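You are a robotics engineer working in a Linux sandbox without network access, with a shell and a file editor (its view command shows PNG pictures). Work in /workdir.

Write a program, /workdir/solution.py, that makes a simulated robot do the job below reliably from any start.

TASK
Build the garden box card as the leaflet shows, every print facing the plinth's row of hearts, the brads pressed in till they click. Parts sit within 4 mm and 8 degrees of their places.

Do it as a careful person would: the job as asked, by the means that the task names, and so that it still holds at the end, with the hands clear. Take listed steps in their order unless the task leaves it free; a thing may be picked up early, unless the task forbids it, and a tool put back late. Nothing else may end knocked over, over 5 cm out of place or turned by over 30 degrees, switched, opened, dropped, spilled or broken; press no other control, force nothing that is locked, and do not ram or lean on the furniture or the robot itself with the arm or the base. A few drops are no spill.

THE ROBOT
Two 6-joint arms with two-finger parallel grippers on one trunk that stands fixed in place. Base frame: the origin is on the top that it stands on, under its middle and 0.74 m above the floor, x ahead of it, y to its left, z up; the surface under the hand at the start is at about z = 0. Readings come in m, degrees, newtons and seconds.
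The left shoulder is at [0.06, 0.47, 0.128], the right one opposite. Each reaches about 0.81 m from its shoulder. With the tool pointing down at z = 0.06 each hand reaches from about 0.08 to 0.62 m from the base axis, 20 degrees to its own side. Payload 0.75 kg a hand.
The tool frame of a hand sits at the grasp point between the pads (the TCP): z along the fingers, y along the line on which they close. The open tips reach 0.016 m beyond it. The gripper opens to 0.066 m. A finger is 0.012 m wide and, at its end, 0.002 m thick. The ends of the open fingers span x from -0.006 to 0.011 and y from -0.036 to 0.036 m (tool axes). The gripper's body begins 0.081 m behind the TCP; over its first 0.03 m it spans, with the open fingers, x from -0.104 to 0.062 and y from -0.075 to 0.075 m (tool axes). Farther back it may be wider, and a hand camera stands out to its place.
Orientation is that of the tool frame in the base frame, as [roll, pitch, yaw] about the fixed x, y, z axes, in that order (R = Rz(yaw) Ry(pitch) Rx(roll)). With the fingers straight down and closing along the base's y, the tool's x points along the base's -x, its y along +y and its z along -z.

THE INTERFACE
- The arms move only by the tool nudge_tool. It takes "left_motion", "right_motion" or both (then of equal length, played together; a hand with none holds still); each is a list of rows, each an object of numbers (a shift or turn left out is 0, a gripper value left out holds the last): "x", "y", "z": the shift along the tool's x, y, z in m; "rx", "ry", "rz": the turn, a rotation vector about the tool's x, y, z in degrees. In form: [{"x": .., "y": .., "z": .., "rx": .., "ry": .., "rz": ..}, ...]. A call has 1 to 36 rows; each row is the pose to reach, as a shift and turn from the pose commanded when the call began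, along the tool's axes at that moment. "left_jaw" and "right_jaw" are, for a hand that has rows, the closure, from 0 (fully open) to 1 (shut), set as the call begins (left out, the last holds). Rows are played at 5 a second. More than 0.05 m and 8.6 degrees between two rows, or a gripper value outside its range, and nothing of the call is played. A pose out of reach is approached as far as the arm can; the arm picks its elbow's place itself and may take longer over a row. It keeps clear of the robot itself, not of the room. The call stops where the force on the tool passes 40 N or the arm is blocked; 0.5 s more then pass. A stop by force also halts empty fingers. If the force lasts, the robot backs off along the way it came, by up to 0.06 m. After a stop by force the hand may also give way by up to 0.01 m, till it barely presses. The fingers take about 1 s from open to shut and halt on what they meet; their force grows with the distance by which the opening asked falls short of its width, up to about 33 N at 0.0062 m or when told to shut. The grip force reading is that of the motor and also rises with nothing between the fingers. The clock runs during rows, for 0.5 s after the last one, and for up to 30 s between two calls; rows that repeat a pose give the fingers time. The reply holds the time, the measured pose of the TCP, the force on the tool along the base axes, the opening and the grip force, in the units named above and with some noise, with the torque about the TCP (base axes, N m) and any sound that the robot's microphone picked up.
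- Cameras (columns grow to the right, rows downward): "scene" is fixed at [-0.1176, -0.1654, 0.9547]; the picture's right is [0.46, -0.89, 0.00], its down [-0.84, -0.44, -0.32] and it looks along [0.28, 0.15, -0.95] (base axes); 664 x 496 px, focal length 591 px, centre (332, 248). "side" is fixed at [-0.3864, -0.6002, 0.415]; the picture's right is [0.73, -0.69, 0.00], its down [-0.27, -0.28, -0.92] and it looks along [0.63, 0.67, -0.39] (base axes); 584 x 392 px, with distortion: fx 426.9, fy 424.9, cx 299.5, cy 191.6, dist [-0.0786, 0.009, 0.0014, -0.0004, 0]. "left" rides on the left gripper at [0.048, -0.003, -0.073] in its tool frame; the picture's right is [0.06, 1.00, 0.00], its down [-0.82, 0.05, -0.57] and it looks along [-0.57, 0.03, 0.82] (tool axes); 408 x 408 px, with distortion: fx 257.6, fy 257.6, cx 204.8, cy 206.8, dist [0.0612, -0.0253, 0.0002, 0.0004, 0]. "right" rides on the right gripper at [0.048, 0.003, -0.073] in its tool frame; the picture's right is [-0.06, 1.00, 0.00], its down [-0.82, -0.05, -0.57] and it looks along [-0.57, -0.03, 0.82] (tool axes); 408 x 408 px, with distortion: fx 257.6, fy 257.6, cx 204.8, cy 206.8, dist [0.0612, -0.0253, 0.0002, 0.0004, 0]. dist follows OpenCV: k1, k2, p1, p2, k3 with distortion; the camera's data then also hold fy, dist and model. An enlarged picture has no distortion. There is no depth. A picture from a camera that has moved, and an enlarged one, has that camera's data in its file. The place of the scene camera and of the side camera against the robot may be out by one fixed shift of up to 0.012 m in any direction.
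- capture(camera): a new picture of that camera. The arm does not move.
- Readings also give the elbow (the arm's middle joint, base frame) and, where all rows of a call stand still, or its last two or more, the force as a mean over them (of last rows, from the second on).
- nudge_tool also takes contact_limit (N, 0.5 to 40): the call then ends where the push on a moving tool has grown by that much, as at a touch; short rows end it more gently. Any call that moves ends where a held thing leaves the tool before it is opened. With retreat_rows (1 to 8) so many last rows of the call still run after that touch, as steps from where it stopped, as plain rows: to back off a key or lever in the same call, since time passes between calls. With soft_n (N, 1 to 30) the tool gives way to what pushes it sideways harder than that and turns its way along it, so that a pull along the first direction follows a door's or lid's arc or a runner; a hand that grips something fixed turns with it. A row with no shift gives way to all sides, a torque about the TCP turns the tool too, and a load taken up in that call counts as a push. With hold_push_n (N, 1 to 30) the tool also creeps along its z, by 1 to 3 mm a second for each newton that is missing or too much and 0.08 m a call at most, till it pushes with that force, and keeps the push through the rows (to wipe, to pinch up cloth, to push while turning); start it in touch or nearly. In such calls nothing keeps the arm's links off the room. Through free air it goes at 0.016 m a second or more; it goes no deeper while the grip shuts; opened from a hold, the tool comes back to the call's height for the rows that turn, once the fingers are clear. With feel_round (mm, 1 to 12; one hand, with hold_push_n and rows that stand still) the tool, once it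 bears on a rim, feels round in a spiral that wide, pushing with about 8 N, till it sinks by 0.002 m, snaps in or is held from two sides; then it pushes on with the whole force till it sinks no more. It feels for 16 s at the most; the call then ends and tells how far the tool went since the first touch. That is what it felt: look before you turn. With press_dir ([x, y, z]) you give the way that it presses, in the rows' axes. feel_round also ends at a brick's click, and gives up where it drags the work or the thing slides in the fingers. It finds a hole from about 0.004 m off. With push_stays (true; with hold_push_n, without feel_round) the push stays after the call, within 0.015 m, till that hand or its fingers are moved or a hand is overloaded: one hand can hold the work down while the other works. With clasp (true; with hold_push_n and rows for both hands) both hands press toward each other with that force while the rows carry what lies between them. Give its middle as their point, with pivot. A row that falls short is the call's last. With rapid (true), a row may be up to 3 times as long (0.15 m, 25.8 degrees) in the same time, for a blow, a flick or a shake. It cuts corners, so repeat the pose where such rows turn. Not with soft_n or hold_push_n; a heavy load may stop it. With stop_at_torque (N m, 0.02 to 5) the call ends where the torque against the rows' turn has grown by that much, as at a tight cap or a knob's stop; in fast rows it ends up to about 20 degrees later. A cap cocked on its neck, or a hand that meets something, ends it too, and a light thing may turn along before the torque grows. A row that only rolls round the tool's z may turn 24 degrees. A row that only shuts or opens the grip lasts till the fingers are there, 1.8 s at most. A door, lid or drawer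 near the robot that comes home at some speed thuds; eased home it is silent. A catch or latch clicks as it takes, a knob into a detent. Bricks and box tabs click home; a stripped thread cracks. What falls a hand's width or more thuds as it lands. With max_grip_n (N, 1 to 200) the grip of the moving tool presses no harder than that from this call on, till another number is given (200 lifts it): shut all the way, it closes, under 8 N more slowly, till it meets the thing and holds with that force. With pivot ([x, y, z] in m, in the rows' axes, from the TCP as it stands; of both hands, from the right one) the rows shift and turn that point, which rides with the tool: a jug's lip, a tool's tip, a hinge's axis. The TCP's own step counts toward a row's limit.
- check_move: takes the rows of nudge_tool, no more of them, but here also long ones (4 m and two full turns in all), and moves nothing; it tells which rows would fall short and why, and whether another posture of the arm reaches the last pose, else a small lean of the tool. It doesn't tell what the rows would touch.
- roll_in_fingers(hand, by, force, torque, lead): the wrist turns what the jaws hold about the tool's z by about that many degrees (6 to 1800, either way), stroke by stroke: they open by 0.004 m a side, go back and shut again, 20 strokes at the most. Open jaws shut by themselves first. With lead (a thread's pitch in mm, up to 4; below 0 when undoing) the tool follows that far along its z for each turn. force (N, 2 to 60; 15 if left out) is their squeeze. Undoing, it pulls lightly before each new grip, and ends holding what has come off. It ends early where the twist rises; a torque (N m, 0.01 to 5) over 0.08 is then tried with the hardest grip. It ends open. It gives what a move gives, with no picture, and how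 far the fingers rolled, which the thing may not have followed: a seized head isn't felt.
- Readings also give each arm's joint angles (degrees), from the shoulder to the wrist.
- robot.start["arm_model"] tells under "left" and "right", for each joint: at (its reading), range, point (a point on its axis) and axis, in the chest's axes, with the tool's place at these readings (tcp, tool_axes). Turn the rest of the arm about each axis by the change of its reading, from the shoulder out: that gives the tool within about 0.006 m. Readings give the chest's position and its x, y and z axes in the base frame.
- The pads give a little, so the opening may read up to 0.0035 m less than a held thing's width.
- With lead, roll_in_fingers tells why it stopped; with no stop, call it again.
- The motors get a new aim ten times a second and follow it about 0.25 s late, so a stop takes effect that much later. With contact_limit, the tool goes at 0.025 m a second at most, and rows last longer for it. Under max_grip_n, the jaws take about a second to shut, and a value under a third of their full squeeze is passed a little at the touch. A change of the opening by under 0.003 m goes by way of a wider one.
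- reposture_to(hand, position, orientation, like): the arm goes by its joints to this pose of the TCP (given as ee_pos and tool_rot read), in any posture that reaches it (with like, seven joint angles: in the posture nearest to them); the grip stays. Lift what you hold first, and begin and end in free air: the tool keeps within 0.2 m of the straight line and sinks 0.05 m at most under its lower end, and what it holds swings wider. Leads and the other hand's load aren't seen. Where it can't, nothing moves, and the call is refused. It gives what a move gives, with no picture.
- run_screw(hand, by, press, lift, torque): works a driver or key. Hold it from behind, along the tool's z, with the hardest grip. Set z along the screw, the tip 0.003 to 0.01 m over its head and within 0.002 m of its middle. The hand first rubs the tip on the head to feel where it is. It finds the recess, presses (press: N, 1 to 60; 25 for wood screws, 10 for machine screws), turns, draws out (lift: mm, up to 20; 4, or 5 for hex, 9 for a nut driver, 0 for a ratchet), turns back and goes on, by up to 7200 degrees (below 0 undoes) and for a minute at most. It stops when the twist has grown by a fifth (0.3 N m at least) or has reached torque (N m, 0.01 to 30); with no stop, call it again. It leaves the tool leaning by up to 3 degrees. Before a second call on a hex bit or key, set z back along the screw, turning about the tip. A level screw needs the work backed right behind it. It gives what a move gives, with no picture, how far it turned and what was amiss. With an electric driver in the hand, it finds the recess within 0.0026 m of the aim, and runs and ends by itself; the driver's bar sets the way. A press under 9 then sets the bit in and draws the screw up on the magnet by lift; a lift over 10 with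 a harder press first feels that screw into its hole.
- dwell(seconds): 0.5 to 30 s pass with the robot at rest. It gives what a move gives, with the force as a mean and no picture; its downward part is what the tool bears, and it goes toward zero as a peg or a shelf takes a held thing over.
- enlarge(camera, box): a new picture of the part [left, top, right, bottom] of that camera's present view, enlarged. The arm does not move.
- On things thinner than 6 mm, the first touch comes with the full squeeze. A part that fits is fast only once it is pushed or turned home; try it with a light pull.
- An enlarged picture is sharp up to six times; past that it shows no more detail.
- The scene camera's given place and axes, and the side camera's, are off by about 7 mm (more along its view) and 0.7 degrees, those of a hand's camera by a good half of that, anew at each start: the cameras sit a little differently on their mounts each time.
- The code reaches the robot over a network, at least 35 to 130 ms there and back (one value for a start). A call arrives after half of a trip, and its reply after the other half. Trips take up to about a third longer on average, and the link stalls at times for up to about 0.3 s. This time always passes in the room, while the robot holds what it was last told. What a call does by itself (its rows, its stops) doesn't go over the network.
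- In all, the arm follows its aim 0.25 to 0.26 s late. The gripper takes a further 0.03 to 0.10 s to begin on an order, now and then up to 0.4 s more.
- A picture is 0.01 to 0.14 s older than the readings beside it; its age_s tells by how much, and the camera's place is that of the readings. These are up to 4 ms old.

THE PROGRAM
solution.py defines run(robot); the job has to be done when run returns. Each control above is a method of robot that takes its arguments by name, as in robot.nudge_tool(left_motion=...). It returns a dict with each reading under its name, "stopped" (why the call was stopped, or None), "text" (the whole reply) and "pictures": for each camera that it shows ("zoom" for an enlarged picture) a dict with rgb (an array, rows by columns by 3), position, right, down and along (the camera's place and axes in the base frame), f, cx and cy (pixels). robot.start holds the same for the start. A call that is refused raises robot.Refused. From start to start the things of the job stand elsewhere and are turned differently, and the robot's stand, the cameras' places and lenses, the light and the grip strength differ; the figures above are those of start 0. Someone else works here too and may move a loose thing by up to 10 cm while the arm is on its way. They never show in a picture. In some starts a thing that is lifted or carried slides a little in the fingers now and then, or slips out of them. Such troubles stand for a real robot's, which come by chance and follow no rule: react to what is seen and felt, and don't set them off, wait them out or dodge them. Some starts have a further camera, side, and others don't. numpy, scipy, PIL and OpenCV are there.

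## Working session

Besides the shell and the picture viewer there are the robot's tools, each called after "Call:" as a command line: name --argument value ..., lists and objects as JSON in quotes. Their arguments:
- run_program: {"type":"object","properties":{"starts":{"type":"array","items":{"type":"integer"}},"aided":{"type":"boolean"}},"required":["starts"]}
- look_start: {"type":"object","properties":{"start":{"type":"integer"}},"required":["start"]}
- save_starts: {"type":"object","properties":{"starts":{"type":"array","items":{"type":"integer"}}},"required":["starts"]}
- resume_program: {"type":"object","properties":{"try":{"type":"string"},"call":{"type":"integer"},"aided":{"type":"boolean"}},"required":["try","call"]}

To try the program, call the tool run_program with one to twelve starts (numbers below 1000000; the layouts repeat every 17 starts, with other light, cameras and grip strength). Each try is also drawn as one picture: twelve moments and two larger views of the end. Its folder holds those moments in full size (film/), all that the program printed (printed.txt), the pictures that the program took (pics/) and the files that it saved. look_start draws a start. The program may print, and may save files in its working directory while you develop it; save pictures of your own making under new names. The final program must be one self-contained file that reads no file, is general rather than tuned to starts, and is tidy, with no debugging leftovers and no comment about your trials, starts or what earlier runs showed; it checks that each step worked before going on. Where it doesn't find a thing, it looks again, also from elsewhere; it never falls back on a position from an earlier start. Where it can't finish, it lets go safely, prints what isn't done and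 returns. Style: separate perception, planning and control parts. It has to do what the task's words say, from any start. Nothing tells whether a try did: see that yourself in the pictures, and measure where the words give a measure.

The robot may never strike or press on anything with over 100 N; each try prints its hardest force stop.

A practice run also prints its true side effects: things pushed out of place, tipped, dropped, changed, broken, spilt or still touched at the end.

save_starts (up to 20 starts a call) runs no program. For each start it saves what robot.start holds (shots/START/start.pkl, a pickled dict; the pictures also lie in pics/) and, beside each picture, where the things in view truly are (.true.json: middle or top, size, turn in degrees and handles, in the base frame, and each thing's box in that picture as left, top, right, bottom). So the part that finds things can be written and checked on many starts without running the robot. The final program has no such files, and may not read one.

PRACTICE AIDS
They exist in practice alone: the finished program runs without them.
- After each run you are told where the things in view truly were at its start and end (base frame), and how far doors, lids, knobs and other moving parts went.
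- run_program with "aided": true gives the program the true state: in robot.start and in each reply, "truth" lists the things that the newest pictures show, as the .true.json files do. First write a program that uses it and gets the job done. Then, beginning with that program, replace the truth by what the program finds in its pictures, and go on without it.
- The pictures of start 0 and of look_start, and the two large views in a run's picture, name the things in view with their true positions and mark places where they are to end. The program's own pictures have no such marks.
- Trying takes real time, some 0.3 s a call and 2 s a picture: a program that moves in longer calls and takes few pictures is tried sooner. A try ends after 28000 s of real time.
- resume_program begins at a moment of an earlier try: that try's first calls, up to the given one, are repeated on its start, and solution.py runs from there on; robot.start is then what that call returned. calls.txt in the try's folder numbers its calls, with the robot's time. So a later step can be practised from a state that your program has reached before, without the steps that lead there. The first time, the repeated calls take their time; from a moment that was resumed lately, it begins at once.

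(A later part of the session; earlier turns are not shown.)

```bash
cd /workdir && grep "touch\|OFFSET\|SOUND\|== \|settle\|-> roof\|-> brad\|Trouble" runs/036_start87/log.txt | cut -c1-170 | head -150
```

```text
 505 == brad 1 sim 0 real 0
 512   see 3 right -> brad 1 OK bra88:0.97 rel [-0.2 0.2 -0.4 0.4 0.3 0.5] own [-0.2 0.2 -0.2 0.4 0.3 0.5] 0.4s
 516   see 4 left -> brad 1 OK bra88:0.98 rel [-0.4 1.5 -0.8 -0.3 1.0 0.4] own [-0.3 1.5 -0.4 -0.4 1.0 0.4] 0.3s
 518   see 5 left -> brad 1 OK bra88:0.98 rel [-0.3 0.0 0.0 -0.0 0.1 -0.3] own [-0.2 -0.0 -0.0 -0.0 0.1 -0.3] 0.4s
 519   settle left 1 [0.5 1.5 -3.4] -> [0.7 -0.6 1.2]
 522   settle left 2 [0.5 -0.7 2.0] -> [0.2 0.5 0.5]
 525   touch left err [0.1 0.5 -5.3] F [-0.7, 0.2, -2.5] gap 0.0162
 528   see 9 right -> roof OK roo158:0.99 rel [0.5 -0.0 0.2 0.1 0.0 0.0] own [0.5 0.0 0.0 0.1 -0.0 0.0] 0.1s
 532   see 10 left -> roof OK roo65:0.91 rel [-0.3 0.3 0.4 -0.1 -0.1 -0.1] own [-0.1 0.0 -0.0 -0.1 -0.0 -0.1] 0.3s
 532   see 11 left -> brad 1 OK bra37:0.97 rel [0.4 0.3 -1.4 -0.0 0.4 -0.0] own [0.4 0.2 -1.4 -0.0 0.4 0.0] 0.1s
 533   touch left err [-0.1 -0.3 0.4] F [0.2, -0.5, 1.9] gap 0.0162
 535   see 12 right -> roof OK roo72:0.94 rel [-0.2 0.7 0.7 0.0 0.2 -0.1] own [0.0 -0.0 0.0 -0.1 0.0 0.0] 0.4s
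 535   see 13 right -> brad 1 OK bra45:0.98 rel [0.2 0.3 1.3 -0.1 -2.1 0.0] own [0.4 0.1 1.0 -0.1 -2.0 -0.0] 0.1s
 537   settle left 2 [0.3 0.2 2.4] -> [0.4 0.4 0.3]
 541   settle left 4 [0.4 2.6 0.3] -> [-0.2 0.2 0.2]
 541 OFFSET (0, -0.0022)
 542   touch left err [-0.3 -2.5 4.4] F [0.3, -2.0, 13.7] gap 0.0162
 543   touch left err [-0.2 -1.2 4.7] F [1.7, -2.9, 7.2] gap 0.0162
 544   see 14 right -> roof OK roo60:0.95 rel [-1.0 0.0 -0.1 -0.1 0.0 0.1] own [-1.0 -0.0 -0.0 -0.1 0.0 0.1] 0.4s
 544   see 15 right -> brad 1 OK bra40:0.97 rel [-0.3 0.0 -0.3 0.0 1.2 -0.0] own [-0.3 0.0 -0.3 0.0 1.2 -0.0] 0.1s
 545   touch left err [0.4 -0.0 2.2] F [0.4, -2.1, -2.3] gap 0.0162
 546   see 16 right -> roof OK roo72:0.99 rel [1.2 -0.0 0.0 -0.0 0.0 -0.0] own [1.2 -0.0 0.0 -0.0 0.0 -0.0] 0.3s
 546   see 17 right -> brad 1 OK bra45:0.98 rel [0.0 -0.0 0.2 0.2 -1.0 0.0] own [0.1 -0.0 0.1 0.2 -1.0 -0.0] 0.1s
 549   settle left 3 [0.6 1.1 4.4] -> [0.3 -0.5 0.9]
 550   touch left err [-0.1 -0.4 -0.9] F [0.9, -0.9, 3.7] gap 0.0162
 551   see 18 right -> roof OK roo55:0.98 rel [1.4 0.0 -0.0 -0.0 0.0 0.0] own [1.4 0.0 -0.0 -0.0 0.0 0.0] 0.4s
 551   see 19 right -> brad 1 OK bra35:0.91 rel [-0.1 -0.0 -1.4 -0.0 -0.9 0.0] own [-0.1 -0.0 -1.4 -0.0 -0.9 0.0] 0.1s
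 552 SOUND heard: snap
 552   touch left err [-0.5 -0.5 -0.2] F [-1.6, 3.8, -0.9] gap 0.0162
 553   see 23 right -> roof OK roo123:0.88 bra13:1.00 rel [3.2 -0.0 0.1 0.0 -0.0 -0.0] own [3.2 -0.0 0.0 0.0 -0.0 -0.0] 0.1s
 554   settle left 1 [3.2 -0.0 -0.0] -> [-0.5 -0.5 -0.2]
 556   touch left err [-0.0 0.3 -1.9] F [0.7, -0.1, -3.1] gap 0.0251
 558   see 27 right -> roof OK roo143:0.96 bra81:0.81 rel [1.0 -0.0 0.0 0.0 -0.0 -0.0] own [0.9 -0.0 0.0 0.0 -0.0 -0.0] 0.1s
 558 == brad 2 sim 938 real 169
 563   see 28 right -> brad 2 OK bra88:0.98 rel [-0.1 0.2 -0.4 0.9 -0.3 3.7] own [-0.1 0.2 -0.2 0.9 -0.3 3.7] 0.3s
 566   see 29 right -> brad 2 OK bra87:0.98 rel [-1.4 -2.5 -0.4 0.2 1.3 -1.6] own [-1.3 -2.3 -0.2 0.2 1.2 -1.6] 0.3s
 568   see 30 right -> brad 2 OK bra86:0.98 rel [-0.4 0.1 0.2 -0.1 0.4 -1.8] own [-0.3 0.1 0.1 -0.1 0.5 -1.8] 0.3s
 569   settle right 1 [-2.3 -0.7 -2.9] -> [0.2 -0.2 -0.5]
 570   settle right 0 [1.1 0.5 -1.1] -> [1.1 0.5 -1.1]
 573   touch right err [-1.5 -1.6 -4.2] F [0.1, 0.3, -2.5] gap 0.0162
 576   see 34 left -> roof OK roo138:0.95 bra94:0.95 rel [0.8 0.0 0.0 -0.0 -0.0 -0.0] own [0.8 0.0 0.0 -0.0 0.0 -0.0] 0.1s
 579   see 35 right -> roof OK roo101:0.90 bra94:1.00 rel [0.5 -0.8 -0.8 -0.1 -0.1 -0.1] own [-0.0 -0.0 -0.0 0.0 -0.0 -0.0] 0.4s
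 579   see 36 right -> brad 2 OK bra38:0.97 rel [1.1 0.0 -1.5 -0.0 0.5 -0.0] own [1.1 0.0 -1.5 -0.0 0.5 0.0] 0.1s
 580   touch right err [0.7 -0.1 2.7] F [-1.0, -1.3, -0.1] gap 0.0162
 581   see 37 left -> roof OK roo82:0.99 rel [0.0 0.1 -0.1 -0.1 0.0 -0.0] own [-0.0 0.0 -0.0 -0.1 0.0 -0.0] 0.4s
 581   see 38 left -> brad 2 OK bra40:1.00 rel [1.0 -0.1 1.7 -0.2 -2.6 -0.0] own [0.9 -0.1 1.6 -0.2 -2.6 -0.0] 0.1s
 583   settle right 2 [0.6 -1.4 6.4] -> [-0.4 -0.2 -0.8]
 586   settle right 3 [-0.4 -2.4 -0.8] -> [0.4 0.2 -0.4]
 586 OFFSET (0, 0.0022)
 587   touch right err [0.5 2.3 5.0] F [1.5, 2.6, 4.7] gap 0.0162
 588   touch right err [0.9 2.8 5.3] F [1.4, 5.7, 4.2] gap 0.0162
 589   see 39 left -> roof OK roo71:0.86 rel [-0.8 -0.4 -0.0 -0.1 0.0 -0.2] own [-0.9 -0.4 -0.0 -0.0 0.0 -0.2] 0.4s
 589   see 40 left -> brad 2 OK bra43:0.95 rel [-0.2 0.0 -0.2 0.0 -0.4 -0.0] own [-0.1 0.0 -0.2 0.0 -0.4 -0.0] 0.1s
 590   touch right err [-0.9 -0.1 0.6] F [-0.8, -2.4, -1.3] gap 0.0162
 591   see 41 left -> roof OK roo82:0.99 rel [0.8 0.5 -0.0 -0.1 0.0 -0.0] own [0.8 0.5 -0.0 -0.1 -0.0 -0.0] 0.4s
 591   see 42 left -> brad 2 OK bra45:0.96 rel [-0.2 0.1 0.2 0.0 0.1 -0.0] own [-0.2 -0.0 0.1 0.0 0.1 -0.0] 0.1s
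 597   settle right 6 [-1.3 1.0 2.8] -> [0.6 0.2 0.2]
 598   touch right err [0.4 0.5 -0.5] F [-0.3, 1.9, 1.7] gap 0.0162
 599   see 43 left -> roof OK roo60:0.93 rel [-1.3 -0.2 -0.0 -0.0 -0.0 0.0] own [-1.3 -0.2 -0.0 -0.0 -0.0 0.0] 0.4s
 599   see 44 left -> brad 2 OK bra25:0.72 rel [-0.4 0.0 0.2 -0.0 -7.6 0.0] own [-0.4 -0.0 0.3 -0.0 -7.6 0.0] 0.1s
 599   see 45 left -> brad 2 FAIL bra20:0.75 rel [0.0 0.0 -0.0 0.0 -0.0 -0.0] own [0.0 -0.0 0.0 -0.0 -0.0 0.0] 0.1s
 599   see 46 left -> brad 2 OK bra21:0.86 rel [0.2 -0.0 2.3 -0.8 -27.1 -0.0] own [0.2 -0.0 2.3 -0.8 -27.1 -0.0] 0.1s
 600 SOUND heard: snap
 600   touch right err [-0.1 1.2 7.3] F [2.4, 4.7, 4.1] gap 0.0158
 601   see 52 left -> roof FAIL roo131:0.20 bra94:0.26 bra12:0.58 rel [-0.0 0.0 0.0 -0.0 0.0 -0.0] own [0.0 -0.0 0.0 -0.0 0.0 -0.0] 0.2s
 601   settle right 0 [-0.6 -0.0 -0.0] -> [-0.6 -0.0 -0.0]
 603   touch right err [-0.6 -0.6 1.8] F [0.3, 0.0, -2.4] gap 0.0251
 605   see 56 left -> roof FAIL roo125:0.34 bra94:0.34 bra57:0.81 rel [-0.0 0.0 0.0 -0.0 -0.0 -0.0] own [0.0 0.0 0.0 0.0 -0.0 -0.0] 0.2s
 605 == brad 3 sim 1018 real 304
 610   see 57 right -> brad 3 OK bra88:0.98 rel [-0.8 0.5 -1.3 -0.4 0.2 2.1] own [-0.8 0.6 -0.9 -0.4 0.2 2.1] 0.4s
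 613   see 58 right -> brad 3 OK bra60:0.88 rel [-0.5 -0.8 -1.4 -0.1 0.1 0.0] own [-0.4 -0.8 -0.8 -0.1 0.1 0.0] 0.3s
 615   see 59 right -> brad 3 OK bra60:0.95 rel [0.1 -0.1 -0.4 -0.0 -0.3 0.0] own [0.0 -0.1 -0.2 -0.0 -0.3 -0.0] 0.3s
 616   settle right 1 [0.0 -0.4 -3.3] -> [-0.5 0.2 -0.2]
 618   settle right 1 [-0.5 0.1 1.5] -> [-1.2 0.4 0.8]
 621   touch right err [0.0 -1.1 0.0] F [0.3, 0.5, -3.0] gap 0.0162
 624   see 63 left -> roof FAIL roo136:0.34 bra94:0.38 bra56:0.89 rel [0.0 0.0 0.0 -0.0 0.0 0.0] own [0.0 0.0 0.0 0.0 0.0 -0.0] 0.2s
 627   see 64 right -> roof FAIL roo83:0.45 bra86:0.38 rel [0.0 -0.0 -0.0 -0.0 -0.0 -0.0] own [-0.0 -0.0 0.0 -0.0 0.0 -0.0] 0.3s
 628   touch right err [0.5 0.1 0.9] F [1.2, 7.2, 0.5] gap 0.0162
 629   see 65 left -> roof FAIL roo74:0.19 bra64:0.14 bra56:0.64 rel [0.0 -0.0 0.0 0.0 0.0 -0.0] own [-0.0 -0.0 0.0 -0.0 0.0 -0.0] 0.3s
 629   see 66 left -> roof FAIL roo73:0.21 bra65:0.34 bra56:0.82 rel [0.0 -0.0 0.0 0.0 0.0 -0.0] own [-0.0 -0.0 0.0 -0.0 0.0 -0.0] 0.1s
 629   see 67 left -> roof FAIL roo73:0.19 bra71:0.54 bra58:0.62 rel [0.0 -0.0 0.0 0.0 0.0 -0.0] own [-0.0 -0.0 0.0 -0.0 0.0 -0.0] 0.1s
 634   see 75 left -> roof FAIL roo148:0.29 bra94:0.38 bra56:0.89 rel [-0.0 0.0 0.0 0.0 0.0 -0.0] own [-0.0 0.0 0.0 -0.0 -0.0 0.0] 0.1s
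 637   see 76 right -> roof OK roo96:0.32 bra86:0.72 rel [-0.3 -1.9 0.7 -0.0 0.1 0.4] own [-0.1 -0.0 0.0 0.0 0.0 0.1] 0.3s
 637   see 77 right -> brad 3 OK bra34:1.00 rel [1.3 -0.0 -0.9 0.0 0.8 -0.0] own [1.3 -0.0 -0.9 0.0 0.8 0.0] 0.1s
 638   touch right err [0.1 -0.4 -2.9] F [0.3, 6.3, 1.5] gap 0.0162
 639   see 78 left -> roof FAIL roo65:0.18 bra64:0.09 bra56:0.57 rel [0.0 0.0 0.0 0.0 0.0 -0.0] own [-0.0 -0.0 0.0 0.0 -0.0 0.0] 0.4s
 639   see 79 left -> roof FAIL roo65:0.23 bra64:0.33 bra56:0.70 rel [0.0 0.0 0.0 0.0 0.0 -0.0] own [-0.0 -0.0 0.0 0.0 -0.0 0.0] 0.1s
 639   see 80 left -> roof FAIL roo69:0.30 bra70:0.61 bra57:0.75 rel [0.0 0.0 0.0 0.0 0.0 -0.0] own [-0.0 -0.0 0.0 0.0 -0.0 0.0] 0.1s
 644   see 88 left -> roof FAIL roo149:0.36 bra94:0.33 bra56:0.86 rel [0.0 -0.0 0.0 -0.0 -0.0 -0.0] own [0.0 0.0 0.0 0.0 -0.0 -0.0] 0.1s
 647   see 89 right -> roof OK roo96:0.33 bra86:0.83 rel [-0.2 -0.9 0.8 0.0 0.1 0.3] own [-0.0 0.0 0.0 0.0 0.0 0.0] 0.3s
 647   see 90 right -> brad 3 OK bra35:1.00 rel [-0.0 -0.0 -0.1 0.0 -0.0 -0.0] own [-0.0 -0.0 -0.1 0.0 -0.0 -0.0] 0.1s
 648   touch right err [1.3 -0.1 -2.3] F [0.7, 5.2, 0.9] gap 0.0162
 649   see 91 left -> roof FAIL roo68:0.15 bra66:0.17 bra56:0.73 rel [-0.0 0.0 0.0 -0.0 -0.0 0.0] own [0.0 0.0 0.0 0.0 0.0 -0.0] 0.4s
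 649   see 92 left -> roof FAIL roo67:0.22 bra67:0.33 bra56:0.79 rel [-0.0 0.0 0.0 -0.0 -0.0 0.0] own [0.0 0.0 0.0 0.0 0.0 -0.0] 0.1s
 649   see 93 left -> roof FAIL roo70:0.21 bra73:0.63 bra56:0.73 rel [-0.0 0.0 0.0 -0.0 -0.0 0.0] own [0.0 0.0 0.0 0.0 0.0 -0.0] 0.1s
 654   see 100 left -> roof FAIL roo149:0.24 bra94:0.36 bra56:0.89 rel [-0.0 0.0 0.0 0.0 -0.0 -0.0] own [0.0 0.0 0.0 0.0 -0.0 0.0] 0.2s
 657   see 101 right -> roof OK roo86:0.41 bra86:0.87 rel [-0.1 -0.6 0.8 0.0 0.1 0.2] own [-0.0 0.0 0.0 0.0 0.0 0.0] 0.4s
 657   see 102 right -> brad 3 OK bra34:1.00 rel [-0.0 0.0 -0.1 0.0 -0.0 -0.0] own [-0.0 0.0 -0.1 0.0 -0.0 0.0] 0.1s
 658   touch right err [-0.0 1.2 5.3] F [0.3, 2.4, 1.2] gap 0.0162
 659   see 103 left -> roof FAIL roo74:0.19 bra67:0.28 bra56:0.71 rel [0.0 0.0 0.0 0.0 0.0 -0.0] own [0.0 0.0 0.0 -0.0 0.0 0.0] 0.4s
 659   see 104 left -> roof FAIL roo76:0.33 bra72:0.46 bra57:0.53 rel [0.0 0.0 0.0 0.0 0.0 -0.0] own [0.0 0.0 0.0 -0.0 0.0 0.0] 0.1s
 659   see 105 left -> roof FAIL roo76:0.26 bra73:0.67 bra56:0.66 rel [0.0 0.0 0.0 0.0 0.0 -0.0] own [0.0 0.0 0.0 -0.0 0.0 0.0] 0.2s
 664   see 110 left -> roof FAIL roo161:0.34 bra94:0.37 bra56:0.89 rel [-0.0 0.0 0.0 -0.0 0.0 0.0] own [0.0 0.0 0.0 0.0 -0.0 0.0] 0.2s
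 667   see 111 right -> roof OK roo86:0.36 bra86:0.87 rel [0.1 -0.6 0.7 0.0 0.0 0.2] own [-0.0 0.0 0.0 0.0 0.0 0.0] 0.4s
 667   see 112 right -> brad 3 OK bra34:1.00 rel [-0.1 0.0 -0.1 0.0 0.0 -0.0] own [-0.1 0.0 -0.1 0.0 0.0 0.0] 0.1s
 668   touch right err [1.5 -0.6 -4.6] F [0.1, 6.1, 0.9] gap 0.0162
 669   see 113 left -> roof FAIL roo76:0.16 bra66:0.32 bra56:0.71 rel [0.0 -0.0 0.0 0.0 -0.0 -0.0] own [0.0 0.0 0.0 0.0 0.0 0.0] 0.4s
 669   see 114 left -> roof FAIL roo76:0.20 bra66:0.32 bra56:0.79 rel [0.0 -0.0 0.0 0.0 -0.0 -0.0] own [0.0 0.0 0.0 0.0 0.0 0.0] 0.1s
 669   see 115 left -> roof FAIL roo66:0.21 bra72:0.69 bra56:0.80 rel [0.0 -0.0 0.0 0.0 -0.0 -0.0] own [0.0 0.0 0.0 0.0 0.0 0.0] 0.2s
 674   see 125 left -> roof FAIL roo148:0.38 bra94:0.43 bra56:0.93 rel [-0.0 0.0 0.0 -0.0 -0.0 0.0] own [0.0 0.0 -0.0 0.0 0.0 -0.0] 0.1s
 677   see 126 right -> roof OK roo88:0.31 bra86:0.83 rel [0.6 -0.1 0.4 0.0 -0.0 0.2] own [0.0 0.0 -0.0 0.0 -0.0 0.0] 0.3s
 677   see 127 right -> brad 3 OK bra33:1.00 rel [-0.0 0.0 -0.1 0.0 -0.1 -0.0] own [-0.0 0.0 -0.1 0.0 -0.1 -0.0] 0.0s
 678   touch right err [2.9 0.2 0.8] F [1.1, 4.5, 1.5] gap 0.0162
 679   see 128 left -> roof FAIL roo83:0.24 bra67:0.19 bra56:0.52 rel [0.0 -0.0 0.0 0.0 0.0 0.0] own [-0.0 -0.0 0.0 0.0 -0.0 -0.0] 0.4s
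 679   see 129 left -> roof FAIL roo79:0.20 bra68:0.34 bra56:0.70 rel [0.0 -0.0 0.0 0.0 0.0 0.0] own [-0.0 -0.0 0.0 0.0 -0.0 -0.0] 0.1s
 679   see 130 left -> roof FAIL roo73:0.12 bra79:0.61 bra57:0.32 rel [0.0 -0.0 0.0 0.0 0.0 0.0] own [-0.0 -0.0 0.0 0.0 -0.0 -0.0] 0.1s
 684   see 140 left -> roof FAIL roo147:0.37 bra94:0.43 bra56:0.84 rel [-0.0 0.0 0.0 -0.0 -0.0 0.0] own [0.0 0.0 0.0 -0.0 -0.0 0.0] 0.2s
 687   see 141 right -> roof OK roo86:0.35 bra86:0.87 rel [0.7 -0.1 0.4 0.0 -0.0 0.1] own [0.0 0.0 0.0 0.0 -0.0 -0.0] 0.4s
 687   see 142 right -> brad 3 OK bra33:1.00 rel [-0.0 -0.0 -0.0 0.0 -0.0 -0.0] own [-0.0 -0.0 -0.0 0.0 -0.0 0.0] 0.1s
 688   touch right err [0.1 0.1 -4.1] F [0.8, 6.1, 1.3] gap 0.0162
 689   see 143 left -> roof FAIL roo77:0.30 bra67:0.09 bra56:0.32 rel [0.0 0.0 0.0 0.0 0.0 0.0] own [0.0 0.0 0.0 0.0 -0.0 0.0] 0.4s
 689   see 144 left -> roof FAIL roo67:0.24 bra70:0.41 bra56:0.80 rel [0.0 0.0 0.0 0.0 0.0 0.0] own [0.0 0.0 0.0 0.0 -0.0 0.0] 0.1s
 689   see 145 left -> roof FAIL roo67:0.25 bra87:0.57 bra56:0.29 rel [0.0 0.0 0.0 0.0 0.0 0.0] own [0.0 0.0 0.0 0.0 -0.0 0.0] 0.1s
 694   see 155 left -> roof FAIL roo149:0.33 bra94:0.40 bra56:0.91 rel [0.0 0.0 0.0 0.0 -0.0 -0.0] own [0.0 -0.0 -0.0 0.0 -0.0 0.0] 0.2s
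 697   see 156 right -> roof OK roo85:0.35 bra86:0.90 rel [0.5 0.0 0.3 0.0 -0.0 0.1] own [0.0 0.0 -0.0 0.0 -0.0 -0.0] 0.4s
 697   see 157 right -> brad 3 OK bra34:1.00 rel [-0.0 -0.0 0.0 0.0 0.0 -0.0] own [-0.0 -0.0 0.0 0.0 0.0 -0.0] 0.1s
 698   touch right err [0.3 0.4 -1.2] F [0.5, 4.5, 0.8] gap 0.0162
 699   see 158 left -> roof FAIL roo78:0.29 bra65:0.22 bra56:0.41 rel [0.0 0.0 -0.0 -0.0 -0.0 0.0] own [0.0 0.0 0.0 0.0 -0.0 0.0] 0.3s
 699   see 159 left -> roof FAIL roo69:0.23 bra77:0.69 bra57:0.74 rel [0.0 0.0 -0.0 -0.0 -0.0 0.0] own [0.0 0.0 0.0 0.0 -0.0 0.0] 0.1s
 699   see 160 left -> roof FAIL roo69:0.22 bra77:0.70 bra57:0.77 rel [0.0 0.0 -0.0 -0.0 -0.0 0.0] own [0.0 0.0 0.0 0.0 -0.0 0.0] 0.1s
 704   see 170 left -> roof FAIL roo148:0.39 bra94:0.43 bra56:0.82 rel [0.0 0.0 0.0 0.0 0.0 -0.0] own [0.0 0.0 0.0 -0.0 -0.0 -0.0] 0.1s
 707   see 171 right -> roof OK roo86:0.36 bra86:0.86 rel [0.6 -0.0 0.4 0.0 -0.0 0.1] own [0.0 0.0 0.0 0.0 -0.0 -0.0] 0.3s
 707   see 172 right -> brad 3 OK bra34:1.00 rel [-0.0 -0.0 0.0 0.0 0.1 -0.0] own [-0.0 -0.0 0.0 0.0 0.1 -0.0] 0.1s
 708   touch right err [1.6 -0.0 -2.0] F [1.2, 7.0, 1.4] gap 0.0162
 709   see 173 left -> roof FAIL roo79:0.25 bra70:0.21 bra56:0.62 rel [-0.0 0.0 0.0 -0.0 0.0 0.0] own [-0.0 -0.0 0.0 0.0 0.0 0.0] 0.4s
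 709   see 174 left -> roof FAIL roo79:0.28 bra70:0.39 bra56:0.75 rel [-0.0 0.0 0.0 -0.0 0.0 0.0] own [-0.0 -0.0 0.0 0.0 0.0 0.0] 0.1s
 709   see 175 left -> roof FAIL roo71:0.20 bra94:0.60 bra56:0.64 rel [-0.0 0.0 0.0 -0.0 0.0 0.0] own [-0.0 -0.0 0.0 0.0 0.0 0.0] 0.1s
 714   see 185 left -> roof FAIL roo149:0.36 bra94:0.41 bra56:0.86 rel [-0.0 0.0 0.0 0.0 -0.0 -0.0] own [0.0 -0.0 -0.0 0.0 0.0 -0.0] 0.2s
 717   see 186 right -> roof OK roo85:0.51 bra86:0.91 rel [0.4 -0.0 0.4 0.0 0.0 0.1] own [-0.0 0.0 0.0 0.0 0.0 -0.0] 0.4s
 717   see 187 right -> brad 3 OK bra35:1.00 rel [-0.0 -0.0 0.0 0.0 0.1 -0.0] own [-0.0 -0.0 0.0 0.0 0.1 -0.0] 0.1s
 718   touch right err [1.5 -0.6 0.6] F [-0.8, 1.5, 0.1] gap 0.0162
 719   see 188 left -> roof FAIL roo83:0.25 bra66:0.26 bra56:0.50 rel [-0.0 0.0 0.0 -0.0 -0.0 0.0] own [0.0 0.0 0.0 0.0 0.0 0.0] 0.4s
 719   see 189 left -> roof FAIL roo71:0.42 bra73:0.51 bra57:0.49 rel [-0.0 0.0 0.0 -0.0 -0.0 0.0] own [0.0 0.0 0.0 0.0 0.0 0.0] 0.1s
 719   see 190 left -> roof FAIL roo72:0.15 bra76:0.75 bra56:0.54 rel [-0.0 0.0 0.0 -0.0 -0.0 0.0] own [0.0 0.0 0.0 0.0 0.0 0.0] 0.1s
 724   see 200 left -> roof FAIL roo147:0.39 bra94:0.38 bra56:0.88 rel [-0.0 0.0 0.0 0.0 0.0 -0.0] own [-0.0 -0.0 -0.0 -0.0 0.0 -0.0] 0.1s
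 727   see 201 right -> roof OK roo85:0.38 bra86:0.88 rel [0.6 0.0 0.2 0.0 -0.0 0.1] own [0.0 0.0 -0.0 0.0 -0.0 -0.0] 0.3s
 727   see 202 right -> brad 3 OK bra34:1.00 rel [-0.0 0.0 -0.0 0.0 -0.0 -0.0] own [-0.0 0.0 -0.0 0.0 -0.0 -0.0] 0.1s
 728   touch right err [1.6 -1.0 -2.4] F [1.1, 3.6, 1.7] gap 0.0162
 729   see 203 left -> roof FAIL roo79:0.29 bra69:0.17 bra56:0.41 rel [-0.0 0.0 0.0 0.0 -0.0 0.0] own [0.0 0.0 0.0 0.0 0.0 0.0] 0.4s
 729   see 204 left -> roof FAIL roo78:0.29 bra72:0.33 bra56:0.68 rel [-0.0 0.0 0.0 0.0 -0.0 0.0] own [0.0 0.0 0.0 0.0 0.0 0.0] 0.2s
```

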